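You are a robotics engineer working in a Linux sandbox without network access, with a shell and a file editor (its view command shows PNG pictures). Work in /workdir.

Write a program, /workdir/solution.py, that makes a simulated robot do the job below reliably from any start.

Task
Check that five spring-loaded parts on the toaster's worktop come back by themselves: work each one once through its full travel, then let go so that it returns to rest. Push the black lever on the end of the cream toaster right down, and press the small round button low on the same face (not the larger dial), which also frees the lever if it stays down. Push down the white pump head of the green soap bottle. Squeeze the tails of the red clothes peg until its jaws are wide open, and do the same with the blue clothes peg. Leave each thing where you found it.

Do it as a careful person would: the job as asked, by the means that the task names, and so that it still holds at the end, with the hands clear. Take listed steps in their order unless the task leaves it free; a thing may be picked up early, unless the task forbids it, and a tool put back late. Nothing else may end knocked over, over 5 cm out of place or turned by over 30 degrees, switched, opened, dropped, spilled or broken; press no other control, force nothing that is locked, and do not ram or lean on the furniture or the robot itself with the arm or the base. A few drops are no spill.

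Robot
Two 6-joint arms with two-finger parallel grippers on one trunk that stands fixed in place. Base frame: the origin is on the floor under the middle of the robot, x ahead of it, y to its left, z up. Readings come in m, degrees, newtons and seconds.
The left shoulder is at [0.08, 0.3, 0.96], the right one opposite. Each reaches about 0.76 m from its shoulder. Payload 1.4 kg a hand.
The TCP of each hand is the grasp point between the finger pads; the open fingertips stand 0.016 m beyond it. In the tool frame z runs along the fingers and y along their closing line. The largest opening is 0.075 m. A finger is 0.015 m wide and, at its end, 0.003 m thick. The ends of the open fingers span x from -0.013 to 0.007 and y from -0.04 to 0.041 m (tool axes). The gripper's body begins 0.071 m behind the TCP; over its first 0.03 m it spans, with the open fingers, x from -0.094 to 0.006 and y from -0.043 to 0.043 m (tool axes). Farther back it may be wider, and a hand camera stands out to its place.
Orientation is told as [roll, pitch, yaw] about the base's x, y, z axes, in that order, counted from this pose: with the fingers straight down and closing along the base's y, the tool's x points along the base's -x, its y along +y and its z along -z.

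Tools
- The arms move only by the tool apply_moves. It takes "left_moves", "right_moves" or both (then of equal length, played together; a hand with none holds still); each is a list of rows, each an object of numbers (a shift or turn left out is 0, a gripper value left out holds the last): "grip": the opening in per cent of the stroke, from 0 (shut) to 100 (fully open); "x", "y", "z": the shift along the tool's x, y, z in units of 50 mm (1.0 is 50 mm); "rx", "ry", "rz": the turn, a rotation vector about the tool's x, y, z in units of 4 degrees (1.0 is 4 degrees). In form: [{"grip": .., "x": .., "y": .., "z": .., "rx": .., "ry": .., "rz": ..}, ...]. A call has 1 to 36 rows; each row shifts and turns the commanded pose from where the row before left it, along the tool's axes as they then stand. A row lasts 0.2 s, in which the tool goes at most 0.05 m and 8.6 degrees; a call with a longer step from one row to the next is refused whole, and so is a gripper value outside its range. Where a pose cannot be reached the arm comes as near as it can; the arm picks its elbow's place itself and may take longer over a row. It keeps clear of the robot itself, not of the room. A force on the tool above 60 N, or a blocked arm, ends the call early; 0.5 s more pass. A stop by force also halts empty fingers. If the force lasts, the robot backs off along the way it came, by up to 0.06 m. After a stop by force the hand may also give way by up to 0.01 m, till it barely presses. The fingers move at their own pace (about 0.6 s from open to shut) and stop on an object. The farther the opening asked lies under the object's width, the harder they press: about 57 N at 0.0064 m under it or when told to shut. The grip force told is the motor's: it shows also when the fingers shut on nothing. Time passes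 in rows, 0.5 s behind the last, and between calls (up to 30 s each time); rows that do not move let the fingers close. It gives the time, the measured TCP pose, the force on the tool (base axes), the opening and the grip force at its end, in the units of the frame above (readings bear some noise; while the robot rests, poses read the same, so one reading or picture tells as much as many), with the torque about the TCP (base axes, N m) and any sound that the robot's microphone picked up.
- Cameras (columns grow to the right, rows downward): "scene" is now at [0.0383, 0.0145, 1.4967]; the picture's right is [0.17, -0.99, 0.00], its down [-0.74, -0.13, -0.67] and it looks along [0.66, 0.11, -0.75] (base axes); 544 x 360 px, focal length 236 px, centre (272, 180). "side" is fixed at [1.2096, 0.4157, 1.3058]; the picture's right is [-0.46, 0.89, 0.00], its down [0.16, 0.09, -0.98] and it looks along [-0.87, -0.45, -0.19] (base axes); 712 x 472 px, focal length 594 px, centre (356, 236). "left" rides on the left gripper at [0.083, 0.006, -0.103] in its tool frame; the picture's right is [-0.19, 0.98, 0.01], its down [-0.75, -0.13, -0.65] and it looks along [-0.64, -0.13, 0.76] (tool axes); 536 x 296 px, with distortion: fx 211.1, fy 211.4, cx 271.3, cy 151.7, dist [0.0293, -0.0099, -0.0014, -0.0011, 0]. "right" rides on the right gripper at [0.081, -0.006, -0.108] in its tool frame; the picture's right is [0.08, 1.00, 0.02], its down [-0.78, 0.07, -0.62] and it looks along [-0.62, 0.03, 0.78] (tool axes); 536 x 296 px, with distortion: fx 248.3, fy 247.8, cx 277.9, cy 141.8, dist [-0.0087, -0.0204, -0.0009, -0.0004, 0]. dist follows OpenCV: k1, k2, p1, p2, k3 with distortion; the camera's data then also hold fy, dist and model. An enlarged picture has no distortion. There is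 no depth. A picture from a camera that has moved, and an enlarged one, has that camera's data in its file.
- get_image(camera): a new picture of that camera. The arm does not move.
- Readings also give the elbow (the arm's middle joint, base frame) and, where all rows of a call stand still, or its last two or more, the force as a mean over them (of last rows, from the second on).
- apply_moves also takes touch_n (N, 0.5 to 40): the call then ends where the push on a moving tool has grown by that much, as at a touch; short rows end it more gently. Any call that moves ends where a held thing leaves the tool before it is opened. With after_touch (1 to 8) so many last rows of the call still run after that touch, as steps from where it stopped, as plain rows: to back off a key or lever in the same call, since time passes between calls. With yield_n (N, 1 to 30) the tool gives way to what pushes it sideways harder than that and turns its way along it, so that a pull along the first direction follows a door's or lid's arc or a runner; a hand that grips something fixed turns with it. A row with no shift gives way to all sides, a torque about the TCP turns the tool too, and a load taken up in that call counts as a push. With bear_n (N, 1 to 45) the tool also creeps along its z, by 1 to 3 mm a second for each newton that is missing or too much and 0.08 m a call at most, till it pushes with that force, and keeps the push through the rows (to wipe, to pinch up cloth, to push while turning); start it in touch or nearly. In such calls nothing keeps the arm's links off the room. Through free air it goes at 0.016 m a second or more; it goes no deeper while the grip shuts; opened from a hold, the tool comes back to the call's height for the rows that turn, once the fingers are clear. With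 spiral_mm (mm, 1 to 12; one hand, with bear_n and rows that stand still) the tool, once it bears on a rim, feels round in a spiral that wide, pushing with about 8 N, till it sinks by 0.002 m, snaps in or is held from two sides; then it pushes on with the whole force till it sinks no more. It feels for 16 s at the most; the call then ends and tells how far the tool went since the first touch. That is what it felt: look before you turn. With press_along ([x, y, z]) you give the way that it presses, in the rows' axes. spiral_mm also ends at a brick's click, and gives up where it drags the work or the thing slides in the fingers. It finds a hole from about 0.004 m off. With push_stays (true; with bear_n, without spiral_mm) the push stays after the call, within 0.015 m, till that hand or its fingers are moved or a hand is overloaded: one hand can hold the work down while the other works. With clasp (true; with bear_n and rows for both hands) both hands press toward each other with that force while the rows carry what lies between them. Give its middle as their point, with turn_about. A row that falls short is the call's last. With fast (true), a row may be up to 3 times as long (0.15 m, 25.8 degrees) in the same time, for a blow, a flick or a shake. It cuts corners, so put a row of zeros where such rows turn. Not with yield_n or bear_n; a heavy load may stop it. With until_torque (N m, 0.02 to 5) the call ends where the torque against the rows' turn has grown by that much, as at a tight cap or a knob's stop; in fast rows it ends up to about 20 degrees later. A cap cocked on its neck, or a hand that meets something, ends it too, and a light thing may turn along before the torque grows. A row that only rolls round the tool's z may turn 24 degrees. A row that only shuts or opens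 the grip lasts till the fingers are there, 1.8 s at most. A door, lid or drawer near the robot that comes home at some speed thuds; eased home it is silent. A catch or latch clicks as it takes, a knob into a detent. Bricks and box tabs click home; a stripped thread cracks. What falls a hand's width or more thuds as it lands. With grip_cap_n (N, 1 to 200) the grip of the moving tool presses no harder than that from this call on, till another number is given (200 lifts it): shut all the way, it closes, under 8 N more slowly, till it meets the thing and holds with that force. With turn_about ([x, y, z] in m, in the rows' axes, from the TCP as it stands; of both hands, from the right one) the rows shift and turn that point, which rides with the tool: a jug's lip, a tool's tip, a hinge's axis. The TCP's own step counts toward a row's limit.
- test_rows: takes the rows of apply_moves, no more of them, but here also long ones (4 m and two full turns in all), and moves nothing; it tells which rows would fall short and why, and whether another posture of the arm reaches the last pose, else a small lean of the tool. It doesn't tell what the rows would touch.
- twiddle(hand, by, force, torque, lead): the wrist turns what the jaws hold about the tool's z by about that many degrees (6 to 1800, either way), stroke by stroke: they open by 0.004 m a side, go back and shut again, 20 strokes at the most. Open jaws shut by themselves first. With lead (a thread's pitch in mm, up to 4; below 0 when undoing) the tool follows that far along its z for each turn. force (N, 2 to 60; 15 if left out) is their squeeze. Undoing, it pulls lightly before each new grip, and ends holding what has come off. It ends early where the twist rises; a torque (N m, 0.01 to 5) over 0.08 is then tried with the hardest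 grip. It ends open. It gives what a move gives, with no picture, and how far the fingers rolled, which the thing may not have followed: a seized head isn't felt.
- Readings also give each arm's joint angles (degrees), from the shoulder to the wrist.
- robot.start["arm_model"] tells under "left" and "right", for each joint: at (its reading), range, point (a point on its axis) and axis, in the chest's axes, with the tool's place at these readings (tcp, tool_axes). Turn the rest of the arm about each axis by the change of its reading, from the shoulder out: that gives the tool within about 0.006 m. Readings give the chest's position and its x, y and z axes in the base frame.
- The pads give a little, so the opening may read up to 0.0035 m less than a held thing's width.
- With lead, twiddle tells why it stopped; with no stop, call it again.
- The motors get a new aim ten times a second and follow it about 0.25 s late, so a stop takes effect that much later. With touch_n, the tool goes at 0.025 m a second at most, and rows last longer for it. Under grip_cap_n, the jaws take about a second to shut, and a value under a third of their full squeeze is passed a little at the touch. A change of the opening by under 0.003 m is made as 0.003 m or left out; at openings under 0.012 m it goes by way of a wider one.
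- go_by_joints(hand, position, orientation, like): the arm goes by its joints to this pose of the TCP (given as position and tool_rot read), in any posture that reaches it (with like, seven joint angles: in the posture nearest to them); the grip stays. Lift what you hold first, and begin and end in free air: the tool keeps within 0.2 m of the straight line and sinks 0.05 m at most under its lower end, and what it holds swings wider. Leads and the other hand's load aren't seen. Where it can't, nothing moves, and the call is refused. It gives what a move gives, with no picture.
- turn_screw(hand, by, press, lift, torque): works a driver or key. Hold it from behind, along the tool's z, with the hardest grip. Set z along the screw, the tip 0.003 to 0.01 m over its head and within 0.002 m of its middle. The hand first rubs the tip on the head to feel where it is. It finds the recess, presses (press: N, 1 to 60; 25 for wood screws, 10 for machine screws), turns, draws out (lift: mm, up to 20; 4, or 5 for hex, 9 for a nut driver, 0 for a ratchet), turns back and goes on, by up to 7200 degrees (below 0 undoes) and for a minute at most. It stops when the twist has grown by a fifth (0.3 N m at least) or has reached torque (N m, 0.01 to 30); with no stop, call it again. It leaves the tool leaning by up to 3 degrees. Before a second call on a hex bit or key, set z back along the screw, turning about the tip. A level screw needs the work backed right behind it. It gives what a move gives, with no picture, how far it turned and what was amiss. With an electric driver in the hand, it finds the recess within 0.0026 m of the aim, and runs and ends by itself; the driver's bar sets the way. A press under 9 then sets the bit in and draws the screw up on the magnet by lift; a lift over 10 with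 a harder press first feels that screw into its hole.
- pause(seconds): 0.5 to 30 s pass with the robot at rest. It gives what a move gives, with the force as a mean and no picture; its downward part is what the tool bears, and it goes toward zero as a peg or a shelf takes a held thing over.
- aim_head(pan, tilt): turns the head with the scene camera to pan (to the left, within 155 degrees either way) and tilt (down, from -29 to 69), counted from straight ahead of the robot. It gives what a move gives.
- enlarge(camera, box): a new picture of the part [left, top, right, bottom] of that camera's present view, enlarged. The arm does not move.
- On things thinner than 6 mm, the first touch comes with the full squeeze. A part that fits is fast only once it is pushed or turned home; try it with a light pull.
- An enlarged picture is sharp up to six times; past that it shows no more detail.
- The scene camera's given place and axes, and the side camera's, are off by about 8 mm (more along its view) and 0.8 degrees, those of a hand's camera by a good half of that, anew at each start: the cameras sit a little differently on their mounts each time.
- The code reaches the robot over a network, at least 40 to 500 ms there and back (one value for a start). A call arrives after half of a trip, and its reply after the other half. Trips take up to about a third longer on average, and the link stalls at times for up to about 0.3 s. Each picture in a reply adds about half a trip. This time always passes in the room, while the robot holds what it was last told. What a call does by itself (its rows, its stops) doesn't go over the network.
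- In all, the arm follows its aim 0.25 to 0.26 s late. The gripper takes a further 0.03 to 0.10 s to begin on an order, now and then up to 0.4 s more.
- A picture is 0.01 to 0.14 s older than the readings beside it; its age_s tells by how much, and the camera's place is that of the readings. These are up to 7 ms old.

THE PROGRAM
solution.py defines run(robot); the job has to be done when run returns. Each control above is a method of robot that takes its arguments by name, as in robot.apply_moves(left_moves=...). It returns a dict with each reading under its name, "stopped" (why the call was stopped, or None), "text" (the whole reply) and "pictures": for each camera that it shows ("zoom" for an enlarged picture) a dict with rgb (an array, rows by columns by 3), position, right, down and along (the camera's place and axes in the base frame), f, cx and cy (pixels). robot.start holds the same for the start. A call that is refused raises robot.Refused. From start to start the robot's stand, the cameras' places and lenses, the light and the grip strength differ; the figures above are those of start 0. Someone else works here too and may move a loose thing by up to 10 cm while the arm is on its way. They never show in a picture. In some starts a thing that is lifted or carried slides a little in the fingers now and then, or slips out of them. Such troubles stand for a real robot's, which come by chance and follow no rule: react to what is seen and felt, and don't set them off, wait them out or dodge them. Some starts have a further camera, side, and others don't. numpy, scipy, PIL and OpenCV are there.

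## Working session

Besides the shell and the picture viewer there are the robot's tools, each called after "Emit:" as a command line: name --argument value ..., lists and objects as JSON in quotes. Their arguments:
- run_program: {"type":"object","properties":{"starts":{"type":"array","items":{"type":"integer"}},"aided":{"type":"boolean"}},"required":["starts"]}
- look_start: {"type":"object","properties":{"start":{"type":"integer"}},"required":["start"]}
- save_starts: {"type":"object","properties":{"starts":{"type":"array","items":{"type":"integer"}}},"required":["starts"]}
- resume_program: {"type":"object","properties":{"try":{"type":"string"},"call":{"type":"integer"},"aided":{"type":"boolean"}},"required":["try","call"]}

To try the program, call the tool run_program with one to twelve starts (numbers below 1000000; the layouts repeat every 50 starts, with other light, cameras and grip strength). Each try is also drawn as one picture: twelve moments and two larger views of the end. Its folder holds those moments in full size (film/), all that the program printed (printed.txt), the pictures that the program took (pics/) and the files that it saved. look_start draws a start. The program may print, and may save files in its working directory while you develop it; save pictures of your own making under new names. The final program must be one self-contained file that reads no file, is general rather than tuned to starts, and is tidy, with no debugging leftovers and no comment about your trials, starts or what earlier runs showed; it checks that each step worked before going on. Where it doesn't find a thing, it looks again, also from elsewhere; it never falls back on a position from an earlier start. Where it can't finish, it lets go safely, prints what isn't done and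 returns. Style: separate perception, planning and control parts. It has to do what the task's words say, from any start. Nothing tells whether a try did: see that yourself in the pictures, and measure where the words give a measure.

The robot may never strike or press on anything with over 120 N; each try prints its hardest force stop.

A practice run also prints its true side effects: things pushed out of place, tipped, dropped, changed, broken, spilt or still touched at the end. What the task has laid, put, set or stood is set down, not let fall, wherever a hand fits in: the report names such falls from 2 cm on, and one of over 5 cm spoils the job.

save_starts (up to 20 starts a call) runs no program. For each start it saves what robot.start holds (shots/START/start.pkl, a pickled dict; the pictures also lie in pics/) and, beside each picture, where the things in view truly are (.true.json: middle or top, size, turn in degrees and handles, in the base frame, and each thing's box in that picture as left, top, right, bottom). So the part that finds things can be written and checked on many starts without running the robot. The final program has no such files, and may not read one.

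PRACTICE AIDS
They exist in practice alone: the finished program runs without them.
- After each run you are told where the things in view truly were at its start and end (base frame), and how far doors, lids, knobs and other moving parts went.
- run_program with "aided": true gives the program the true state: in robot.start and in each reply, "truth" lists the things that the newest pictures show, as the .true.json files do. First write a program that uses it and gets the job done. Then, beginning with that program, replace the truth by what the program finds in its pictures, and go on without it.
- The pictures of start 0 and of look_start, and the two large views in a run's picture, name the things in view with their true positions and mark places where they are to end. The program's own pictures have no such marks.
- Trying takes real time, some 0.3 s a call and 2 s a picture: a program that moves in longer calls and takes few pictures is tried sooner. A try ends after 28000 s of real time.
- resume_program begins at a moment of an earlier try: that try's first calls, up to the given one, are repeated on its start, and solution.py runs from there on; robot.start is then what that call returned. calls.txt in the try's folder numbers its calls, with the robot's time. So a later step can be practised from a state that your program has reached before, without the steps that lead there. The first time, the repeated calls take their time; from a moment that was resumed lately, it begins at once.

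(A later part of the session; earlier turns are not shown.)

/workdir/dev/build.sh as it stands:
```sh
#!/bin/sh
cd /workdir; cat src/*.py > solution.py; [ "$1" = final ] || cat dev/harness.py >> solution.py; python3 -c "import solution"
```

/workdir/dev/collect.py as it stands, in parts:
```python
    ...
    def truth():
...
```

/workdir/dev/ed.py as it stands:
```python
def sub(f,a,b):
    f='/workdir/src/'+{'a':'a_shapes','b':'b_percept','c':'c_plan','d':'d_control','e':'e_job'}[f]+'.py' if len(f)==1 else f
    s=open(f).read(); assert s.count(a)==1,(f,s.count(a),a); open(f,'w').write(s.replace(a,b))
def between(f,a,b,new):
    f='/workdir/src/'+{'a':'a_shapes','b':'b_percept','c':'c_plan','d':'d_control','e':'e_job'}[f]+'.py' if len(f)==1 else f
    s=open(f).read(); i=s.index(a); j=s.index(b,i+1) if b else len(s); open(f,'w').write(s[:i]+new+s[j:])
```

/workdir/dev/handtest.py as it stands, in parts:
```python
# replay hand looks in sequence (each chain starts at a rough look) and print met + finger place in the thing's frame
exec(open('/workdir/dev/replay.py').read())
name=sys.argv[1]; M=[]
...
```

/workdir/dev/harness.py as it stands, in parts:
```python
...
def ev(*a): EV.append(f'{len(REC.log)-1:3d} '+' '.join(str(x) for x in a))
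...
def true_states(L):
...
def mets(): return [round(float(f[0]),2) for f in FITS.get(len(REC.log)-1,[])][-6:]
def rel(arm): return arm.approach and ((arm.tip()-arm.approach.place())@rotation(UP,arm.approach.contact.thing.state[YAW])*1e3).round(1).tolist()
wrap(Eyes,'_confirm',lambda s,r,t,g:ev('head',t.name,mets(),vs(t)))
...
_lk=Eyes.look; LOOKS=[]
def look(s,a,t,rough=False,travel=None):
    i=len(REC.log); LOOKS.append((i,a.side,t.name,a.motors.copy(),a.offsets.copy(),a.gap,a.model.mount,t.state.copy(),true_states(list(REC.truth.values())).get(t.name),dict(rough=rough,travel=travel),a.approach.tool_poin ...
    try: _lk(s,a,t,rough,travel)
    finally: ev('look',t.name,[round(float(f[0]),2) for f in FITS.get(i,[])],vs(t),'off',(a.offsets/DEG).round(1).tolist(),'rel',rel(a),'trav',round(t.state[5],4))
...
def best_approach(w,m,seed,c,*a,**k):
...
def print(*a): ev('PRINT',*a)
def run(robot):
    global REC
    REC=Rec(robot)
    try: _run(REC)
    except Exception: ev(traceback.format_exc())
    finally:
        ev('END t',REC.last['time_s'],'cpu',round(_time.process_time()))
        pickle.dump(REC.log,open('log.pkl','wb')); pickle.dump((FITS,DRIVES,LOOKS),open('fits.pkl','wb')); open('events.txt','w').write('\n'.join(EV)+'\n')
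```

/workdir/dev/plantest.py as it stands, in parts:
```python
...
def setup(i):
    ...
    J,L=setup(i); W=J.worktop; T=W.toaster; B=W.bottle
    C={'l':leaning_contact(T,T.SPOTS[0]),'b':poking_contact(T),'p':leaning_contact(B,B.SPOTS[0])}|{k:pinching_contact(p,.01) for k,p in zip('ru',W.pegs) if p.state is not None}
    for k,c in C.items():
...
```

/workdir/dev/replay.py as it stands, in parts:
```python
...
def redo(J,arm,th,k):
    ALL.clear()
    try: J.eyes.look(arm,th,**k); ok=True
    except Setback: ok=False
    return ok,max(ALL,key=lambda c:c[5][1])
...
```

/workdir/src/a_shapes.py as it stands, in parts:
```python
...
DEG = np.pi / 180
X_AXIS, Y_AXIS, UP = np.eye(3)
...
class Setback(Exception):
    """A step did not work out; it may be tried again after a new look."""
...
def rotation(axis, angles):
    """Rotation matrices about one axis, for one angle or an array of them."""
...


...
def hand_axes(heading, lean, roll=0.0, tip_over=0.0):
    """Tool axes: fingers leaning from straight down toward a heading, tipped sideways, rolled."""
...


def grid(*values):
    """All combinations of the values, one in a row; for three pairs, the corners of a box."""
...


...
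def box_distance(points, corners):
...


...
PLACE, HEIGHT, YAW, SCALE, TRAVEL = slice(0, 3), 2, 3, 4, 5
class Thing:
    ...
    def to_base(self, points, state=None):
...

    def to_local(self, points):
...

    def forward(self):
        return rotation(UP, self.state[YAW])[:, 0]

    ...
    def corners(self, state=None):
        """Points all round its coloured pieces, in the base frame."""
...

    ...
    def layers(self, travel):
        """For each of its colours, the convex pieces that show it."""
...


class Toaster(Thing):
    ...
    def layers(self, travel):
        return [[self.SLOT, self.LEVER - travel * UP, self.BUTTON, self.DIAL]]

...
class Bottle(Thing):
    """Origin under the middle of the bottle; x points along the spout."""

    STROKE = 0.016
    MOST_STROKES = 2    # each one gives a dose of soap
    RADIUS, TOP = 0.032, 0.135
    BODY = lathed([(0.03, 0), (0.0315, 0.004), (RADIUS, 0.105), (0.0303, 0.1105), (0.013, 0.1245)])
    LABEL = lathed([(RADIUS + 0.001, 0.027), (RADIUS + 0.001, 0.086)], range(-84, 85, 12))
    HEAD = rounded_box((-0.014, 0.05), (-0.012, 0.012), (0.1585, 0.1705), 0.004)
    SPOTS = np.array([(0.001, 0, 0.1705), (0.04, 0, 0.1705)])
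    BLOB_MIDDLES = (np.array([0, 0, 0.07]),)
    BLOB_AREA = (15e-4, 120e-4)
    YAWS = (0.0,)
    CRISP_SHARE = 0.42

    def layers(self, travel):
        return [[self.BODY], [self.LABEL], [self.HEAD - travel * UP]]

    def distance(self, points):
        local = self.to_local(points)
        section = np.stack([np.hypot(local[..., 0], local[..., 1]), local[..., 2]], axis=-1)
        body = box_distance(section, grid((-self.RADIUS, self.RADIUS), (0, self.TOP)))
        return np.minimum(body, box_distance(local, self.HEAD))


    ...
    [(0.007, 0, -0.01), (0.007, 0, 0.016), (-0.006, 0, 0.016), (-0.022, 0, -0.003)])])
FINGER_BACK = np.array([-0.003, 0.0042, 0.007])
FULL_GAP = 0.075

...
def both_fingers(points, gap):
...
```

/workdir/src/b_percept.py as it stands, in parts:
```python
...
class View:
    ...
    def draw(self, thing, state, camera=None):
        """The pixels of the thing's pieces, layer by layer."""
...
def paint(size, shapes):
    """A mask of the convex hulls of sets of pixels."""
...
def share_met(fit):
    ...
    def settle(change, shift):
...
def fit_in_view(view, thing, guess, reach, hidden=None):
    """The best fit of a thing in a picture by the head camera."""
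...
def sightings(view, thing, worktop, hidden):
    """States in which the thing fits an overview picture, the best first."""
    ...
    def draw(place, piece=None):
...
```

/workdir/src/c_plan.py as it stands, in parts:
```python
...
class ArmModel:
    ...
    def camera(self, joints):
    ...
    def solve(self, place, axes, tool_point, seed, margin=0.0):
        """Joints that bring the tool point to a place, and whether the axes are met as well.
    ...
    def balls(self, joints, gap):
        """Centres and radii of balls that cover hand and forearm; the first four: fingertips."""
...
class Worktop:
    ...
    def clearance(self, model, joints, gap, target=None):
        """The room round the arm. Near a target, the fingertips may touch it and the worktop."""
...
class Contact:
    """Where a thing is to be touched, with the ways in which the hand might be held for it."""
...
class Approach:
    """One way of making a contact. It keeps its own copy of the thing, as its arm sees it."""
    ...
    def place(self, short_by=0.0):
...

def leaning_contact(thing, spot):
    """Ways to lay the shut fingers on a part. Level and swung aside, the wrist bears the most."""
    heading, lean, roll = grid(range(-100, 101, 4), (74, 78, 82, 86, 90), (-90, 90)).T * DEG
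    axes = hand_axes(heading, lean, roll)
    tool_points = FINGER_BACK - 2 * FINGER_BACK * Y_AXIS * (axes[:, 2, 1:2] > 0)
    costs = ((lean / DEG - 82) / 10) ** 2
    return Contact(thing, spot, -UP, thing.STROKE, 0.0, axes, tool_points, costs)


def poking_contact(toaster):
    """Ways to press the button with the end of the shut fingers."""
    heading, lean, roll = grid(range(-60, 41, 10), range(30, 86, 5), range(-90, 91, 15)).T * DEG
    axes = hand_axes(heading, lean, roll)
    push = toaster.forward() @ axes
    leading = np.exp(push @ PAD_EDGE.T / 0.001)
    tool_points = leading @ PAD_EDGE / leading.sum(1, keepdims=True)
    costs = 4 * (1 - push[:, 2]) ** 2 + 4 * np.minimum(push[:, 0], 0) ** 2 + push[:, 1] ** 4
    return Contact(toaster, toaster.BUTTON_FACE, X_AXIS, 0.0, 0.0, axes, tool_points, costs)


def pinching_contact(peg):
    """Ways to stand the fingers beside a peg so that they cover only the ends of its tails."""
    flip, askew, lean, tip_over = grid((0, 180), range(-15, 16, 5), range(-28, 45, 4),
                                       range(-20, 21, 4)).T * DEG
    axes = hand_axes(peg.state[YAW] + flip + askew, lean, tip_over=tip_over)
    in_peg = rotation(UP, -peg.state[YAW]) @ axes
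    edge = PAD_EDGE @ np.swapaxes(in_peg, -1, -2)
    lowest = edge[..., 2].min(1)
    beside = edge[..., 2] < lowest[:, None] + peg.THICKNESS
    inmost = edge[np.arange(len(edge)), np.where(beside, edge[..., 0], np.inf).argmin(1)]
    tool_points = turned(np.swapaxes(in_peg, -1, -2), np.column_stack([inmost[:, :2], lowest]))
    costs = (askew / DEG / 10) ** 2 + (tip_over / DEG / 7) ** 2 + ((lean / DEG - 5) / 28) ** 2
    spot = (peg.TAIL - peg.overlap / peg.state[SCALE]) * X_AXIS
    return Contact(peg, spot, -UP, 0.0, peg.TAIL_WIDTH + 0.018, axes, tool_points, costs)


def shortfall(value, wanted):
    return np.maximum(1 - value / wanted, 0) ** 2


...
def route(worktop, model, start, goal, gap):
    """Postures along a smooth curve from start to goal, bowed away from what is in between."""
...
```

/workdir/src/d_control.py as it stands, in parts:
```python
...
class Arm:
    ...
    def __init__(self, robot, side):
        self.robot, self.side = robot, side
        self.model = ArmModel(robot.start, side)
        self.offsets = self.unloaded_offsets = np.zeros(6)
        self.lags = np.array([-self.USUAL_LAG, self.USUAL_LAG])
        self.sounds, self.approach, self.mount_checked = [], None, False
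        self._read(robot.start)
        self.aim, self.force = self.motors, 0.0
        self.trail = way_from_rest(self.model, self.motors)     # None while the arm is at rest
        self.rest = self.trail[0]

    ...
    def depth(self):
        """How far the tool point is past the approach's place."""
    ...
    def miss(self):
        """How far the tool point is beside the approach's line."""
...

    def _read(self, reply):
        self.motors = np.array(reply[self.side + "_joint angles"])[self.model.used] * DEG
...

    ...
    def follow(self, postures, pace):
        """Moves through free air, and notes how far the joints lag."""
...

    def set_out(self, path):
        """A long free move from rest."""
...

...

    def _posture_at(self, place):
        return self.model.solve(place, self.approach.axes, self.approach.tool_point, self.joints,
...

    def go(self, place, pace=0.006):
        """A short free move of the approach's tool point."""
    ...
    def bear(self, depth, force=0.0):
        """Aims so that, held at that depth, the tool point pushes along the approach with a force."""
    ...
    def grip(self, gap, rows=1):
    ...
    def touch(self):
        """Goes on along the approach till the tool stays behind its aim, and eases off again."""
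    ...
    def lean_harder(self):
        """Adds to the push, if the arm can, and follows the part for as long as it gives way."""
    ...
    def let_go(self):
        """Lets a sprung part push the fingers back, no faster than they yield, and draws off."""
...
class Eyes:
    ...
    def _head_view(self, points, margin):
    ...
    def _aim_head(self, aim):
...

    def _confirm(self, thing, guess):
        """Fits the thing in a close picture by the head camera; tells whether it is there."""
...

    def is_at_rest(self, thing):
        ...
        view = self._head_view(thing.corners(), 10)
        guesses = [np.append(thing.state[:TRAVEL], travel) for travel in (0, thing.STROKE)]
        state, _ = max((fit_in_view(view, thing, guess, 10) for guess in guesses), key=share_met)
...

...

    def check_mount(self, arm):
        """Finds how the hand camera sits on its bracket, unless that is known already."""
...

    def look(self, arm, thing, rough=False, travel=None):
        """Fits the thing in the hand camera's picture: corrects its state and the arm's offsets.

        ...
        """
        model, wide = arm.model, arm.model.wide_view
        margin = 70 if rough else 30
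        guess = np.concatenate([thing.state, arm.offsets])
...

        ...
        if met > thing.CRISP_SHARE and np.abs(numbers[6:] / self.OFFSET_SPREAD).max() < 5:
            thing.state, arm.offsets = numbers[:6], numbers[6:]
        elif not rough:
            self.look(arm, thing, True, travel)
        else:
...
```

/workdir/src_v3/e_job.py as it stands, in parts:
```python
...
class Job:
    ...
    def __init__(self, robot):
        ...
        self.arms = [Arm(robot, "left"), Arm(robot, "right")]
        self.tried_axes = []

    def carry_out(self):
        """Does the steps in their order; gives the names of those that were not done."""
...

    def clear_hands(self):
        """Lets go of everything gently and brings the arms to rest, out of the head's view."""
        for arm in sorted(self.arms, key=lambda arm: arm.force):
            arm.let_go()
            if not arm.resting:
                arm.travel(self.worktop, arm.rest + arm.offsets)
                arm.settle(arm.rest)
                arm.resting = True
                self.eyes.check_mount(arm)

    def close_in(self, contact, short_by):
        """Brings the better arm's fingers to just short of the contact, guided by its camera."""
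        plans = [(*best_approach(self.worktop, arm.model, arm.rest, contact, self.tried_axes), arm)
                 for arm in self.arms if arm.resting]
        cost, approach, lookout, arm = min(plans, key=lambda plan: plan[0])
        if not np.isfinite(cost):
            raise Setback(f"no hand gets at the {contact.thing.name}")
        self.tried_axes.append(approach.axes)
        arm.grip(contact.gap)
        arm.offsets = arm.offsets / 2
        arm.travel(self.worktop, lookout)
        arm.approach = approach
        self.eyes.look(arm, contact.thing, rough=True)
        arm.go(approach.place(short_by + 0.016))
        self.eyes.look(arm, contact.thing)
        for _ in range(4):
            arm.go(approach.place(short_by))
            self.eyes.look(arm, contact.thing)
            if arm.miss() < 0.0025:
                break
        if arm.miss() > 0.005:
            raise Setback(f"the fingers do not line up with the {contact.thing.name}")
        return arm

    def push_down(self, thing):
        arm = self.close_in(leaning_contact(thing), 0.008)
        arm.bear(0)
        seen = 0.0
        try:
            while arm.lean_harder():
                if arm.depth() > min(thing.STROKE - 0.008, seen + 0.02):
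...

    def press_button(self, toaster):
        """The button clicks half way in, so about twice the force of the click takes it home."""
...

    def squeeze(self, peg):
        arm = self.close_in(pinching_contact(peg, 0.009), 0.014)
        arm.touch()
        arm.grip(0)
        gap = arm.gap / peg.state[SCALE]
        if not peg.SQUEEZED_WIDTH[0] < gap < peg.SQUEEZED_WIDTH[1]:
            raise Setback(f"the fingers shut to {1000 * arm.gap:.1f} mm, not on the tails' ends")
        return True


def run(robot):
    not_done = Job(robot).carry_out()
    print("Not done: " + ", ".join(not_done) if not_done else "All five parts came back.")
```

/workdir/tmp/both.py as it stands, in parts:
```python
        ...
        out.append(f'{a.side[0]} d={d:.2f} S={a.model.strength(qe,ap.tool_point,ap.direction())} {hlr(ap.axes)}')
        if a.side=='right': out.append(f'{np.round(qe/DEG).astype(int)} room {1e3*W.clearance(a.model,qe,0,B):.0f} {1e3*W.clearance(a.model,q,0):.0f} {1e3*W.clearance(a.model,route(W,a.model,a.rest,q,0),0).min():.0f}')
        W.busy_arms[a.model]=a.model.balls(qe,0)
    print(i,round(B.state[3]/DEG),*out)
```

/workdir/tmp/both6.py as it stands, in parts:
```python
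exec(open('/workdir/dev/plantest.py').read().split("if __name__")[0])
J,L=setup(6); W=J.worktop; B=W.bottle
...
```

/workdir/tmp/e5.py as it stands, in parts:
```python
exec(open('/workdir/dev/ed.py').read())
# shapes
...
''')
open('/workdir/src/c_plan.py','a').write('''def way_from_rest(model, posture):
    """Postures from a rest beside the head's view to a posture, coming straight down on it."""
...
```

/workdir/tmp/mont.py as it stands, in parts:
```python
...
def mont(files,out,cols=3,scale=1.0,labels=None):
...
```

```bash
cd /workdir && cat > tmp/e6.py <<'EOF'
exec(open('/workdir/dev/ed.py').read())
sub('d','''    def _read(self, reply):''','''    def correct(self, offsets):
        self.offsets = offsets
        if not self.force:
            self.unloaded_offsets = offsets

    def _read(self, reply):''')
between('d','    def _confirm(self','    def check_mount','''    def _hidden(self, view, thing):
        """The part of a head camera's picture in which the bottle would hide another thing."""
        bottle = self.worktop.bottle
        if thing is bottle or bottle.state is None:
            return None
        return cv2.dilate(paint(view.size, sum(view.draw(bottle, bottle.state), [])), np.ones((7, 7)))

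    def _confirm(self, thing, guess):
        """Fits the thing in a close picture by the head camera; tells whether it is there."""
        view = self._head_view(thing.corners(guess), 10)
        state, met = fit_in_view(view, thing, guess, 30, self._hidden(view, thing))
        if met < thing.CRISP_SHARE or abs(state[SCALE] - 1) > 0.15:
            return False
        thing.state = state
        if thing is self.worktop.toaster:
            self.worktop.height = state[HEIGHT]
        return True

    def _find(self, overview, thing):
        guesses = sightings(overview, thing, self.worktop.height, self._hidden(overview, thing))
        return any(self._confirm(thing, guess) for guess in guesses + [thing.state] if guess is not None)

    def survey(self, wanted, things=None):
        """Finds the things with the head camera, and looks round if the wanted one is missing."""
        missing = things or self.worktop.things
        for aim in self.HEAD_AIMS:
            self._aim_head(aim)
            area = grid((0.3, 0.75), (-0.28, 0.28), self.worktop.height + np.array([0, 0.1]))
            overview = self._head_view(area @ rotation(UP, aim[0] * DEG).T, 0)
            missing = [thing for thing in missing if not self._find(overview, thing)]
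            if all(thing is not wanted and thing.state is not None for thing in missing):
                return
        if wanted in missing:
            raise Setback(f"the {wanted.name} was not found")

    def is_at_rest(self, thing):
        """Whether the thing's sprung part fits the head camera's picture better at rest than in."""
        self.survey(thing, [thing])
        view = self._head_view(thing.corners(), 10)
        fits = [fit_in_view(view, thing, np.append(thing.state[:TRAVEL], travel), 10,
                            self._hidden(view, thing)) for travel in (0, thing.STROKE)]
        return share_met(fits[0]) >= share_met(fits[1])

''')
sub('d','''    def look(self, arm, thing, rough=False, travel=None):''','''    def look(self, arm, rough=False, travel=None):''')
sub('d','''        model, wide = arm.model, arm.model.wide_view
        margin''','''        thing, model, wide = arm.approach.thing, arm.model, arm.model.wide_view
        margin''')
sub('d','''            thing.state, arm.offsets = numbers[:6], numbers[6:]
        elif not rough:
            self.look(arm, thing, True, travel)''','''            thing.state = numbers[:6]
            arm.correct(numbers[6:])
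        elif not rough:
            self.look(arm, True, travel)''')
sub('e','''        self.tried_axes = []

    def carry''','''        self.tried_axes, self.strokes = [], 0

    def carry''')
sub('e','''        self.tried_axes = []
        for _''','''        self.tried_axes, self.strokes = [], 0
        for _''')
between('e','    def clear_hands','    def press_button','''    def clear_hands(self):
        """Lets go of everything gently and brings the arms to rest, out of the head's view."""
        self.worktop.busy_arm = None
        while self.arms_out:
            arm = self.arms_out[-1]
            arm.let_go()
            arm.withdraw()
            self.arms_out.pop()
            self.eyes.check_mount(arm)

    def close_in(self, contact, short_by):
        """Brings the better arm's fingers to just short of the contact, guided by its camera."""
        plans = [(*best_approach(self.worktop, arm.model, arm.rest, contact, self.tried_axes), arm)
                 for arm in self.arms if arm not in self.arms_out]
        cost, approach, lookout, arm = min(plans, key=lambda plan: plan[0])
        if not np.isfinite(cost):
            raise Setback(f"no hand gets at the {contact.thing.name}")
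        self.tried_axes.append(approach.axes)
        arm.grip(contact.gap)
        arm.correct(arm.offsets / 2)
        path = route(self.worktop, arm.model, arm.joints, lookout, contact.gap)
        self.arms_out.append(arm)
        arm.set_out(path, approach)
        self.eyes.look(arm, rough=True)
        arm.go(approach.place(short_by + 0.016))
        self.eyes.look(arm)
        for _ in range(4):
            arm.go(approach.place(short_by))
            self.eyes.look(arm)
            if arm.miss() < 0.0025:
                break
        if arm.miss() > 0.005:
            raise Setback(f"the fingers do not line up with the {contact.thing.name}")
        return arm

    def push_down(self, thing):
        """Pushes a part right down; where one arm is too weak, the other one joins in beside it."""
        if self.strokes == thing.MOST_STROKES:
            return False
        for spot in thing.SPOTS:
            arm = self.close_in(leaning_contact(thing, spot), 0.008 - thing.state[TRAVEL])
            self.strokes += len(self.arms_out) == 1
            if self.lean_home(arm, thing):
                return True
            centres, radii = arm.model.balls(arm.joints, arm.gap)
            self.worktop.busy_arm = thing.to_base(arm.approach.thing.to_local(centres)), radii
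        raise Setback(f"the {thing.name} is too stiff")

    def lean_home(self, arm, thing):
        """Leans on a part ever harder and notes its travel; tells whether it came to its stop.

        A spring's force grows at most in step with its travel, so each look tells of a force
        that is surely enough.
        """
        arm.bear(thing.state[TRAVEL])
        enough = np.inf
        while arm.lean_harder():
            if arm.depth() > min(thing.STROKE - 0.008, thing.state[TRAVEL] + 0.02):
                self.eyes.look(arm, travel=min(arm.depth(), thing.STROKE))
                travel, force = arm.depth(), sum(each.force for each in self.arms)
                thing.state = np.append(thing.state[:TRAVEL], travel)
                if force >= enough and travel > thing.STROKE - 0.005:
                    return True
                enough = min(enough, (force + 1) * thing.STROKE / max(travel - 0.0015, 0.001))
        return thing.state[TRAVEL] > 0.95 * thing.STROKE

''')
sub('e','''        self.tried_axes, self.strokes = [], 0

    def carry''','''        self.arms_out = self.arms[::-1]     # away from rest, in the order in which they set out
        self.tried_axes, self.strokes = [], 0

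    def carry''')
between('e','    def squeeze','def run(','''    def squeeze(self, peg):
        """Shuts the fingers on the tails; their opening tells whether the tails have met."""
        arm = self.close_in(pinching_contact(peg), 0.014)
        arm.touch()
        arm.grip(0)
        least, most = np.array(peg.SQUEEZED_WIDTH) * peg.state[SCALE]
        if least < arm.gap < most:
            return True
        peg.overlap += 0.005 if arm.gap <= least else -0.003
        raise Setback(f"the fingers shut to {1000 * arm.gap:.1f} mm, not on the tails' ends")


''')
between('d','    def set_out','    def _posture_at','''    def set_out(self, path, approach):
        """Goes from rest to where an approach begins."""
        self.trail = path - self.offsets
        self.follow(path, 0.027)
        self.approach = approach

    def withdraw(self):
        """Goes to rest by the way it came."""
        nearest = np.linalg.norm(self.trail - self.motors, axis=1).argmin()
        self.follow(np.vstack([self.motors, self.trail[nearest::-1]]) + self.offsets, 0.027)
        self.settle(self.rest)

''')
sub('d','     # None while the arm is at rest','')
sub('d','''        return any(self._confirm(thing, guess) for guess in guesses + [thing.state] if guess is not None)
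''','''        if thing.state is not None:
            guesses += [thing.with_travel(travel) for travel in thing.RESTS]
        return any(self._confirm(thing, guess) for guess in guesses)
''')
sub('d','np.append(thing.state[:TRAVEL], travel), 10,\n                            self._hidden(view, thing)) for','thing.with_travel(travel), 10, self._hidden(view, thing))\n                for')
sub('e','np.append(thing.state[:TRAVEL], travel)','thing.with_travel(travel)')
sub('a','''    def forward(self):''','''    def with_travel(self, travel):
        return np.append(self.state[:TRAVEL], travel)

    def forward(self):''')
h='/workdir/dev/harness.py'
sub(h,'arm.approach.contact.thing.state','arm.approach.thing.state')
sub(h,'def look(s,a,t,rough=False,travel=None):\n','def look(s,a,rough=False,travel=None):\n    t=a.approach.thing\n')
sub(h,'_lk(s,a,t,rough,travel)','_lk(s,a,rough,travel)')
sub(h,"        ev('END t',REC.last['time_s'],'cpu',round(_time.process_time()))","""        S0={}; S1=true_states(list(REC.truth.values()))
        for c,k,r in REC.log[::-1]: S0.update(true_states(r.get('truth',[])))
        ev('END t',REC.last['time_s'],'cpu',round(_time.process_time()),'moved',[(k[:4],int(1e3*np.linalg.norm((S1[k]-S0[k])[:3])),int(round((S1[k]-S0[k])[3]/DEG))) for k in S0])""")
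sub('/workdir/dev/replay.py','try: J.eyes.look(arm,th,**k)','import types; arm.approach=types.SimpleNamespace(thing=th)\n    try: J.eyes.look(arm,**k)')
sub('/workdir/dev/plantest.py','pinching_contact(p,.01)','pinching_contact(p)')
EOF
python3 tmp/e6.py; sh dev/build.sh; python3 dev/handtest.py soap 15s0 15s2 15s3 15s6 15s7 15s8 & python3 dev/plantest.py lru $(seq 0 19) | sed 's/  */ /g' > tmp/pl.txt; wait; cat tmp/pl.txt
```

```text
15s0 
  117 soap 0.90(-14 -54 57.7)o6 0.68(5 -0 23.4)o6 0.73(3 1 4.9)o6 0.74(2 1 4.2)o6 0.70(-0 0 -2.0)o6 0.71(-0 0 -5.7)o5 0.66(-0 1 -7.8)o5 0.69(-0 -1 -7.1)o5 0.69(-0 -1 -9.2)o5 0.71(-1 0 -9.9)o5
15s2 
  82 soap 0.81(-12 -42 39.1)o4 0.70(-6 -1 22.3)o4 0.65(-3 0 3.9)o4 0.65(-1 -0 3.1)o3 0.63(-1 0 -7.3)o4 0.64(-1 0 -9.8)o4 0.67(-1 -0 -13.1)o4 0.67(-0 -1 -14.8)o4 0.69(-0 -1 -15.6)o4
15s3 
  83 soap 0.89(15 -36 42.7)o1 0.67(0 1 22.1)o2 0.54(-2 2 7.8)o2 0.51(-3 3 -6.2)o3 0.53(-4 4 -9.7)o3 0.56(-2 1 -8.8)o4 0.57(-3 3 -11.7)o4 0.55(-3 2 -13.4)o4 0.59(-2 -0 -13.6)o5 0.58(-2 -0 -14.0)o5
15s6 
  79 soap 0.91(31 -45 56.0)o2 0.73(1 -0 25.5)o2 0.61(1 -1 6.3)o3 0.53(1 -3 -4.0)o2 0.63(0 -2 -7.1)o3 0.69(-2 -2 -10.7)o4 0.66(-1 -2 -10.3)o5 0.63(-3 -2 -10.9)o5 0.65(-2 -2 -11.0)o4 0.64(-1 -3 -11.3)o5 0.66(-0 -5 -11.9)o6
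15s7 
  85 soap 0.92(1 -36 52.9)o2 0.69(1 3 25.6)o2 0.79(1 4 3.7)o2 0.78(1 3 4.2)o3 0.79(0 1 5.2)o3 0.73(0 1 -3.0)o3 0.73(0 1 -5.4)o3 0.74(1 1 -7.4)o3 0.72(1 0 -8.9)o2 0.71(0 0 -10.7)o2 0.70(1 0 -12.1)o2
15s8 
  92 soap 0.94(-21 -45 54.6)o3 0.70(-1 2 21.5)o2 0.62(-1 2 4.5)o2 0.69(-1 5 -8.8)o2 0.77(-1 5 -16.6)o1 0.75(-1 5 -16.5)o1
0 l r 12.8 [-44 90 -90] [ 32 60 65 -35 166 -90] room [37, 61, 61] S 38 0.7s
0 r l 4.6 [ 0 0 44 8] [ 31 57 40 43 69 -35] room [17, 60, 60] S 26 1.1s
0 u r 3.0 [ 0 5 36 4] [ 27 53 42 69 123 69] room [31, 49, 49] S 41 1.1s
1 l r 12.9 [-40 90 -90] [ 32 60 65 -36 162 -90] room [39, 61, 59] S 36 0.7s
1 r l 10.2 [ 0 15 32 16] [ 26 52 46 47 82 -40] room [19, 42, 42] S 29 1.0s
1 u r 1.2 [ 0 0 16 4] [ 21 47 49 76 105 79] room [29, 46, 46] S 48 1.1s
2 l r 4.1 [-36 90 -90] [ 39 42 102 -54 165 -90] room [38, 58, 58] S 48 0.7s
2 r l 1.3 [ 0 0 24 0] [ 33 52 43 66 75 -37] room [32, 58, 58] S 46 1.1s
2 u r 0.4 [180 0 4 0] [ 29 26 85 67 86 -72] room [32, 60, 60] S 48 1.2s
3 l r 3.8 [-36 90 -90] [ 37 37 107 -55 163 -90] room [45, 53, 53] S 48 0.7s
3 r r 1.7 [180 0 32 -4] [ 33 29 81 44 70 -43] room [34, 54, 54] S 34 1.1s
3 u r 2.1 [ 0 0 36 0] [ 27 19 95 44 119 51] room [21, 66, 63] S 42 1.1s
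4 l r 4.0 [-32 90 -90] [ 43 38 106 -53 165 -90] room [37, 60, 59] S 48 0.7s
4 r l 1.2 [ 0 0 20 0] [ 38 48 46 68 81 -25] room [32, 56, 56] S 48 1.1s
4 u r 0.4 [0 0 8 0] [27 20 91 66 97 59] room [26, 54, 54] S 48 1.2s
5 l r 12.3 [-40 90 -90] [ 33 57 69 -36 163 -90] room [41, 61, 59] S 37 0.7s
5 r l 4.3 [ 0 0 44 4] [ 29 56 40 41 76 -21] room [15, 46, 46] S 26 1.0s
5 u r 2.4 [180 -10 28 -4] [ 21 49 45 73 65 -70] room [24, 50, 50] S 44 1.1s
6 l r 7.4 [-40 90 -90] [ 34 47 90 -47 164 -90] room [38, 61, 57] S 44 0.7s
6 r l 1.6 [ 0 0 36 0] [ 36 53 43 54 111 32] room [30, 58, 58] S 33 1.1s
6 u r 0.4 [180 0 4 0] [ 26 29 78 70 86 -61] room [32, 50, 50] S 48 1.1s
7 l r 3.9 [-40 90 -90] [ 35 42 100 -53 165 -90] room [46, 60, 60] S 48 0.7s
7 r l 4.0 [ 0 -5 28 8] [ 31 50 48 53 91 -14] room [22, 58, 58] S 36 1.0s
7 u r 2.5 [ 0 0 40 -4] [ 23 14 108 24 112 22] room [26, 54, 53] S 34 1.0s
8 l r 10.2 [-44 90 -90] [ 31 55 77 -42 165 -90] room [46, 61, 60] S 41 0.7s
8 u r 1.3 [ 0 0 24 0] [ 20 40 64 71 113 76] room [25, 48, 48] S 48 1.0s
9 l r 11.5 [-32 90 -90] [ 41 54 77 -41 163 -90] room [46, 62, 59] S 39 0.7s
9 r l 2.0 [ 0 5 12 4] [ 29 50 44 74 84 -46] room [21, 59, 55] S 48 1.1s
9 u r 1.3 [ 0 0 16 0] [28 37 67 62 98 30] room [26, 57, 57] S 48 1.1s
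10 l r 10.3 [-24 90 -90] [ 48 51 81 -42 162 -90] room [45, 62, 55] S 39 0.7s
10 r l 13.6 [ 0 10 40 12] [ 24 53 44 59 124 32] room [8, 46, 46] S 39 0.9s
10 u l 0.8 [ 0 0 12 0] [31 38 63 67 94 19] room [33, 59, 53] S 48 1.1s
11 l r 6.0 [-32 90 -90] [ 42 47 92 -50 164 -90] room [46, 51, 48] S 46 0.7s
11 r r 11.0 [ 0 -5 32 16] [40 47 58 41 98 40] room [12, 54, 54] S 29 1.0s
11 u l 1.3 [ 0 0 16 0] [ 37 50 46 68 87 -10] room [38, 61, 61] S 48 1.2s
12 l r 10.2 [-32 90 -90] [ 44 52 78 -40 166 -90] room [46, 50, 47] S 41 0.7s
12 r l 1.3 [ 0 0 20 0] [ 26 43 54 68 76 -45] room [35, 61, 59] S 48 1.1s
12 u r 0.7 [ 0 0 16 0] [33 41 58 66 95 16] room [36, 63, 63] S 48 1.1s
13 l r 5.1 [-40 90 -90] [ 37 45 93 -49 167 -90] room [46, 60, 60] S 48 0.7s
13 r NONE
13 u r 0.7 [ 0 0 20 0] [24 24 87 50 98 22] room [27, 60, 53] S 48 1.1s
14 l r 10.6 [-36 90 -90] [ 37 54 78 -43 163 -90] room [42, 52, 50] S 40 0.7s
14 r l 4.0 [ 0 -5 16 12] [ 30 51 46 63 91 -34] room [23, 48, 48] S 45 1.0s
14 u r 0.9 [ 0 0 12 0] [31 43 60 68 97 37] room [38, 66, 66] S 48 1.1s
15 l r 9.9 [-40 90 -90] [ 35 55 78 -43 165 -90] room [39, 62, 60] S 41 0.7s
15 r l 1.9 [ 0 0 36 0] [ 30 54 43 54 67 -35] room [29, 53, 53] S 34 1.1s
15 u r 0.9 [180 0 -12 0] [ 32 36 75 67 102 -100] room [25, 56, 56] S 48 1.1s
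16 l r 8.3 [-40 90 -90] [ 34 49 86 -45 164 -90] room [46, 62, 59] S 43 0.7s
16 r r 2.0 [180 -5 32 -4] [ 24 49 48 62 65 -55] room [23, 59, 53] S 36 1.1s
16 u r 0.4 [180 0 8 0] [ 24 25 85 69 82 -86] room [38, 50, 50] S 48 1.2s
17 l r 3.8 [-36 90 -90] [ 39 38 108 -55 165 -90] room [32, 60, 60] S 48 0.7s
17 r r 0.6 [180 0 16 0] [ 38 45 54 70 80 -39] room [32, 59, 56] S 48 1.2s
17 u r 0.8 [180 0 4 -4] [ 25 28 81 65 90 -45] room [24, 62, 62] S 48 1.1s
18 l r 7.7 [-40 90 -90] [ 37 48 85 -43 167 -90] room [39, 57, 57] S 45 0.7s
18 r l 1.5 [ 0 0 28 0] [31 50 44 58 96 12] room [33, 61, 61] S 38 1.1s
18 u l 1.9 [ 0 0 36 0] [ 39 47 53 45 81 -12] room [32, 62, 62] S 31 1.1s
19 l r 8.1 [-36 90 -90] [ 41 52 82 -44 167 -90] room [40, 49, 49] S 45 0.7s
19 r l 2.7 [ 0 0 40 4] [ 28 55 42 47 110 19] room [21, 56, 49] S 30 1.1s
19 u r 0.9 [ 0 0 24 0] [34 49 48 61 99 20] room [34, 61, 61] S 44 1.1s
```

```bash
cd /workdir && cat > tmp/lay.py <<'EOF'
exec(open('/workdir/dev/plantest.py').read().split("if __name__")[0])
ims=[]; I=list(map(int,sys.argv[1:]))
for i in I:
    J,L=setup(i); W=J.worktop; im=np.full((400,400,3),255,np.uint8)
    px=lambda P:np.round(np.c_[(0.35-P[:,1]),(0.85-P[:,0])]*800).astype(np.int32)
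    for t,c in zip(W.things,((0,0,0),(0,160,0),(255,0,0),(0,0,255))):
        if t.state is None: continue
        for p in sum(t.layers(0),[])+([t.BODY] if t is W.toaster else []): cv2.polylines(im,[cv2.convexHull(px(t.to_base(p)))],True,c,1)
    for t in L:
        if 'size' in t and not any(k in t['name'] for k in ('peg','toaster','pump')):
            s=np.array(t['size'])/2; P=grid((-s[0],s[0]),(-s[1],s[1]),[0])@rotation(UP,t.get('yaw',0)*DEG).T+t['centre']; cv2.polylines(im,[cv2.convexHull(px(P))],True,(150,150,150),1)
    ims.append(im)
mont(ims,'tmp/a.png',4,0.9,[str(i) for i in I])
for i in range(20):
    J,L=setup(i); W=J.worktop
    if W.pegs[0].state is not None: print(i,[int(1e3*np.linalg.norm((p.to_base([.03,0,0])-W.bottle.state[:3])[:2])) for p in W.pegs[:1]],[int(p.state[3]/DEG) for p in W.pegs],end='; ')
EOF
python3 tmp/lay.py 13 10 11 1
```

```text
0 [225] [-70, -51]; 1 [96] [-79, -58]; 2 [142] [-73, -79]; 3 [117] [-101, -29]; 4 [177] [-64, -32]; 5 [120] [-53, -77]; 6 [164] [1, -93]; 7 [91] [-38, -7]; 9 [123] [-81, -3]; 10 [72] [10, -12]; 11 [67] [8, -48]; 12 [137] [-72, 16]; 13 [124] [-83, 1]; 14 [86] [-57, -7]; 15 [189] [-71, -48]; 16 [210] [-92, -70]; 17 [140] [-102, -110]; 18 [161] [-17, -54]; 19 [105] [-1, 12]; 
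```

View /workdir/tmp/a.png

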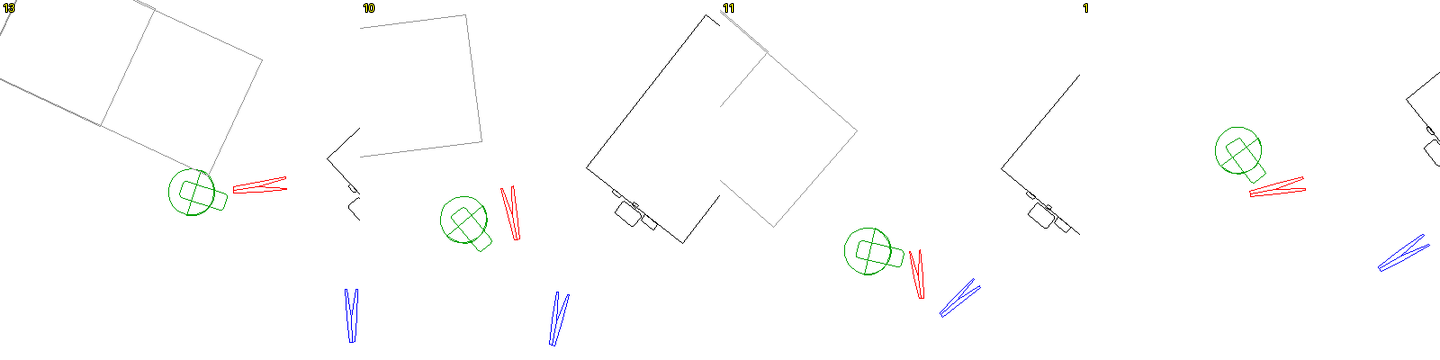

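```bash
cd /workdir && cat > tmp/p13.py <<'EOF'
exec(open('/workdir/dev/plantest.py').read().split("if __name__")[0])
src=open('/workdir/src/c_plan.py').read(); a=src.index('def pinching_contact'); b=src.index('def shortfall')
exec(src[a:b].replace('range(-15, 16, 5), range(-28, 45, 4)','range(-30, 31, 5), range(-40, 45, 4)').replace('range(-20, 21, 4)','range(-32, 33, 4)'))
G=grid((0,180),range(-30,31,5),range(-40,45,4),range(-32,33,4)).astype(int)
for i in map(int,sys.argv[1:]):
  J,L=setup(i); W=J.worktop; P=W.pegs[0]; c=pinching_contact(P); e=Approach(c,slice(None))
  for a in J.arms:
    j,met=a.model.solve(e.place(),c.axes,c.tool_points,a.rest,margin=6*DEG)
    r=np.where(met,W.clearance(a.model,j,c.gap,P),-.099)
    print(i,a.side,met.sum(),'rows: tip 8..32; cols: askew 0,10,15,20,30')
    for tip in (8,12,16,20,24,32):
        o=[]
        for ask in (0,10,15,20,30):
            m=(abs(G[:,1])<=ask)&(abs(G[:,3])<=tip); k=np.where(m,r,-1).argmax(); o.append(f'{r[k]*1e3:.0f}'+(str(G[k].tolist()).replace(' ','') if r[k]>-.02 else ''))
        print('  ',tip,*o)
EOF
python3 tmp/p13.py 13 10
```

```text
13 left 256 rows: tip 8..32; cols: askew 0,10,15,20,30
   8 -99 -99 -99 -99 6[0,30,44,8]
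   12 -99 -20 -12[0,15,44,12] -2[0,20,44,12] 17[0,30,44,12]
   16 -32 -20 -9[0,15,40,16] 1[0,20,40,16] 23[0,30,40,16]
   20 -32 -17[0,10,40,20] -7[0,15,40,20] 4[0,20,40,20] 25[0,30,40,20]
   24 -31 -12[0,10,36,24] -2[0,15,36,24] 9[0,20,36,24] 25[0,30,40,20]
   32 -15[0,0,24,32] 2[0,10,28,32] 12[0,15,28,32] 19[0,20,32,32] 25[0,30,40,20]
13 right 948 rows: tip 8..32; cols: askew 0,10,15,20,30
   8 -99 -78 -50 -36 -9[180,-30,36,-8]
   12 -99 -55 -41 -30 -2[180,-30,32,-12]
   16 -56 -36 -29 -18[180,-20,28,-16] 6[180,-30,28,-16]
   20 -20 -16[0,-5,-4,20] -16[0,-5,-4,20] -9[180,-20,24,-20] 15[180,-30,24,-20]
   24 -2[0,0,8,24] -2[0,0,8,24] -2[0,0,8,24] 4[0,20,20,24] 19[180,-30,24,-24]
   32 11[0,0,12,32] 16[0,10,24,32] 19[0,15,24,32] 22[0,20,28,32] 24[180,-30,24,-28]
10 left 1070 rows: tip 8..32; cols: askew 0,10,15,20,30
   8 1[0,0,44,8] 6[0,10,36,8] 6[0,10,36,8] 6[0,10,36,8] 6[0,10,36,8]
   12 5[0,0,44,12] 10[0,10,44,12] 10[0,10,44,12] 10[0,10,44,12] 10[0,10,44,12]
   16 8[0,0,40,16] 11[0,5,44,16] 11[0,5,44,16] 11[0,5,44,16] 11[0,5,44,16]
   20 12[0,0,44,20] 12[0,0,44,20] 12[0,0,44,20] 12[0,0,44,20] 12[0,0,44,20]
   24 12[0,0,44,20] 13[0,-5,44,24] 13[0,-5,44,24] 13[0,-5,44,24] 13[0,-5,44,24]
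   32 12[0,0,44,20] 14[0,-10,44,28] 14[0,-15,44,32] 14[0,-15,44,32] 14[0,-15,44,32]
10 right 0 rows: tip 8..32; cols: askew 0,10,15,20,30
   8 -99 -99 -99 -99 -99
   12 -99 -99 -99 -99 -99
   16 -99 -99 -99 -99 -99
   20 -99 -99 -99 -99 -99
   24 -99 -99 -99 -99 -99
   32 -99 -99 -99 -99 -99
```

View /workdir/shots/13/pics/000_scene.png

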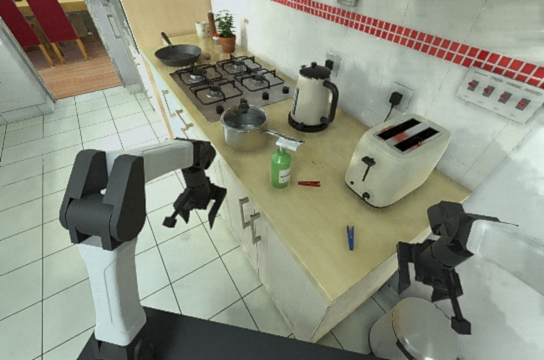

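```bash
cd /workdir && cat > tmp/e7.py <<'EOF'
exec(open('/workdir/dev/ed.py').read())
s=open('/workdir/src/a_shapes.py').read().replace('self.LEVER','self.PART').replace('    LEVER =','    PART =').replace('self.HEAD','self.PART').replace('    HEAD =','    PART ='); open('/workdir/src/a_shapes.py','w').write(s)
sub('a','''FINGER_BACK = np.array([-0.003, 0.0042, 0.007])
''','''FINGER_BACK = np.array([(x, np.interp(z, (-0.058, -0.0112, 0.0148), (0.028, 0.0072, 0.0028)), z)
                        for z in np.linspace(-0.05, 0.0148, 28)
                        for x in np.linspace(0.85 * z - 0.0185, 0.0055, 12)])
PAD_MIDDLE = np.array([-0.002, 0, 0.009])
''')
between('c','def leaning_contact','def poking_contact','''def leaning_contact(thing, spot):
    """Ways to lay the shut fingers on a part. Level and swung aside, the wrist bears the most."""
    heading, lean, roll = grid(range(-100, 101, 4), range(62, 91, 4), (-90, 90)).T * DEG
    axes = hand_axes(heading, lean, roll)
    in_thing = rotation(UP, -thing.state[YAW]) @ axes
    backs = (np.vstack(both_fingers(FINGER_BACK, 0)) - PAD_MIDDLE) @ np.swapaxes(in_thing, -1, -2)
    over_part = box_distance(backs[..., :2] + spot[:2], thing.PART[:, :2]) < -0.002
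    heights = np.where(over_part, backs[..., 2], np.inf)
    lowest = heights.min(1, keepdims=True)
    off_spot = np.where(heights < lowest + 0.001, np.linalg.norm(backs[..., :2], axis=-1), 0)
    return Contact(thing, spot, -UP, thing.STROKE, 0.0, axes, PAD_MIDDLE + lowest * in_thing[:, 2],
                   (off_spot.max(1) / 0.015) ** 4)


''')
sub('c','range(-15, 16, 5), range(-28, 45, 4)','range(-25, 26, 5), range(-28, 45, 4)')
EOF
python3 tmp/e7.py; sed -i 's/W.busy_arms\[a.model\]=a.model.balls(qe,0)/W.busy_arm=a.model.balls(qe,0); out.append(f"c={c.costs[np.abs(c.axes-ap.axes).sum((1,2)).argmin()]:.1f} y={1e3*ap.tool_point[1]:.1f}")/; s/{np.round(qe\/DEG).astype(int)} //' tmp/both.py; python3 dev/plantest.py lr 0 1 9 10 11 13 | sed 's/  */ /g' > tmp/pl.txt & python3 tmp/both.py $(seq 0 19) | sed 's/  */ /g'; wait; cat tmp/pl.txt
```

```text
0 -108 l d=0.63 S=29 [-64 90 -90] c=0.7 y=6.0 r d=0.73 S=15 [48 90 90] room 21 62 62 c=0.4 y=-5.6
1 -143 l d=0.60 S=33 [-68 90 -90] c=0.8 y=5.6 r d=0.68 S=21 [72 90 90] room 20 55 55 c=0.4 y=-5.6
2 -163 l d=0.59 S=35 [-76 90 -90] c=0.9 y=5.2 r d=0.62 S=22 [ 12 62 -90] room 19 53 53 c=0.1 y=4.6
3 -151 l d=0.55 S=40 [-80 90 -90] c=0.8 y=5.6 r d=0.56 S=30 [80 66 90] room 15 53 53 c=0.1 y=-4.5
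4 -84 l d=0.56 S=38 [-72 90 -90] c=0.9 y=6.0 r d=0.64 S=21 [ 12 66 -90] room 18 59 54 c=0.1 y=4.5
5 -138 l d=0.66 S=23 [-60 90 -90] c=0.8 y=5.6 r d=0.68 S=18 [48 74 90] room 22 52 52 c=0.1 y=-4.1
6 -199 l d=0.66 S=23 [-60 90 -90] c=6.8 y=8.4 r d=0.69 S=16 [36 70 90] room 10 59 56 c=0.1 y=-4.3
7 -167 l d=0.60 S=33 [-76 90 -90] c=0.9 y=5.2 r d=0.63 S=22 [ 12 62 -90] room 20 53 53 c=0.1 y=4.6
8 -107 l d=0.61 S=32 [-72 90 -90] c=0.7 y=6.0 r d=0.65 S=22 [64 78 90] room 17 57 57 c=0.3 y=-3.9
9 -87 l d=0.52 S=48 [-72 90 -90] c=0.9 y=6.0 r d=0.66 S=20 [68 78 90] room 19 58 58 c=0.3 y=-3.9
10 -140 l d=0.49 S=48 [-64 90 -90] c=0.8 y=5.6 r d=0.66 S=20 [ 24 70 -90] room 21 54 54 c=0.1 y=4.3
11 -103 l d=0.46 S=47 [-68 90 -90] c=0.7 y=6.0 r d=0.59 S=28 [88 70 90] room 21 52 52 c=0.1 y=-4.3
12 -145 l d=0.54 S=42 [-68 90 -90] c=0.8 y=5.6 r d=0.67 S=19 [ 20 74 -90] room 21 53 53 c=0.1 y=4.1
13 -108 l d=0.56 S=38 [-76 90 -90] c=0.7 y=6.0 r d=0.61 S=26 [ -8 74 -90] room 19 55 55 c=0.2 y=4.1
14 -171 l d=0.58 S=36 [-76 90 -90] c=0.9 y=5.2 r d=0.63 S=23 [72 74 90] room 17 59 59 c=0.2 y=-4.1
15 -84 l d=0.56 S=40 [-72 90 -90] c=0.9 y=6.0 r d=0.68 S=21 [72 90 90] room 17 55 55 c=0.4 y=-5.6
16 -106 l d=0.57 S=39 [-72 90 -90] c=0.7 y=6.0 r d=0.68 S=20 [68 86 90] room 22 60 60 c=0.4 y=-4.4
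17 -186 l d=0.51 S=46 [-76 90 -90] c=0.7 y=5.6 r d=0.60 S=27 [80 66 90] room 17 52 52 c=0.1 y=-4.5
18 -138 l d=0.57 S=39 [-72 90 -90] c=1.1 y=6.0 r d=0.69 S=20 [72 90 90] room 21 64 60 c=0.4 y=-5.6
19 -170 l d=0.51 S=47 [-72 90 -90] c=0.7 y=5.6 r d=0.64 S=24 [84 82 90] room 20 51 51 c=0.7 y=-4.0
0 l r 12.7 [-36 90 -90] [ 32 54 76 -40 158 -90] room [36, 63, 62] S 35 0.8s
0 r l 4.6 [ 0 10 44 8] [ 31 57 40 43 69 -35] room [17, 60, 60] S 26 1.4s
1 l r 12.9 [-40 90 -90] [ 33 60 65 -35 163 -90] room [40, 62, 61] S 36 0.8s
1 r l 10.2 [180 -10 32 16] [ 26 52 46 47 82 -40] room [19, 42, 42] S 29 1.4s
9 l r 10.9 [-32 90 -90] [ 41 54 77 -41 163 -90] room [46, 53, 50] S 39 0.8s
9 r l 2.0 [ 0 15 12 4] [ 29 50 44 74 84 -46] room [21, 59, 55] S 48 1.5s
10 l r 10.1 [-28 90 -90] [ 48 54 75 -39 166 -90] room [45, 54, 49] S 41 0.8s
10 r l 13.6 [180 -15 40 12] [ 24 53 44 59 124 32] room [8, 46, 46] S 39 1.3s
11 l r 5.9 [-32 90 -90] [ 43 47 92 -49 165 -90] room [46, 53, 49] S 46 0.9s
11 r r 11.0 [ 0 5 32 16] [40 47 58 41 98 40] room [12, 54, 54] S 29 1.5s
13 l r 4.6 [-36 90 -90] [ 37 43 97 -51 163 -90] room [46, 63, 59] S 47 0.8s
13 r l 19.0 [180 0 44 12] [ 32 57 43 37 80 -27] room [8, 46, 46] S 24 1.3s
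```

```bash
cd /workdir && sed -i 's/(0.001, 0, 0.1705), (0.04, 0, 0.1705)/(-0.003, 0, 0.1705), (0.037, 0, 0.1705)/' src/a_shapes.py && sed -i 's/range(-15, 16, 5)/range(-25, 26, 5)/' dev/plantest.py && python3 tmp/both.py 0 6 | sed 's/  */ /g' && sh dev/build.sh
```

```text
0 -108 l d=0.63 S=28 [-60 90 -90] c=0.3 y=5.6 r d=0.73 S=14 [ 64 86 -90] room 21 52 52 c=0.6 y=4.9
6 -199 l d=0.67 S=22 [-56 90 -90] c=9.7 y=9.5 r d=0.70 S=16 [40 74 90] room 9 57 52 c=0.2 y=-4.1
```

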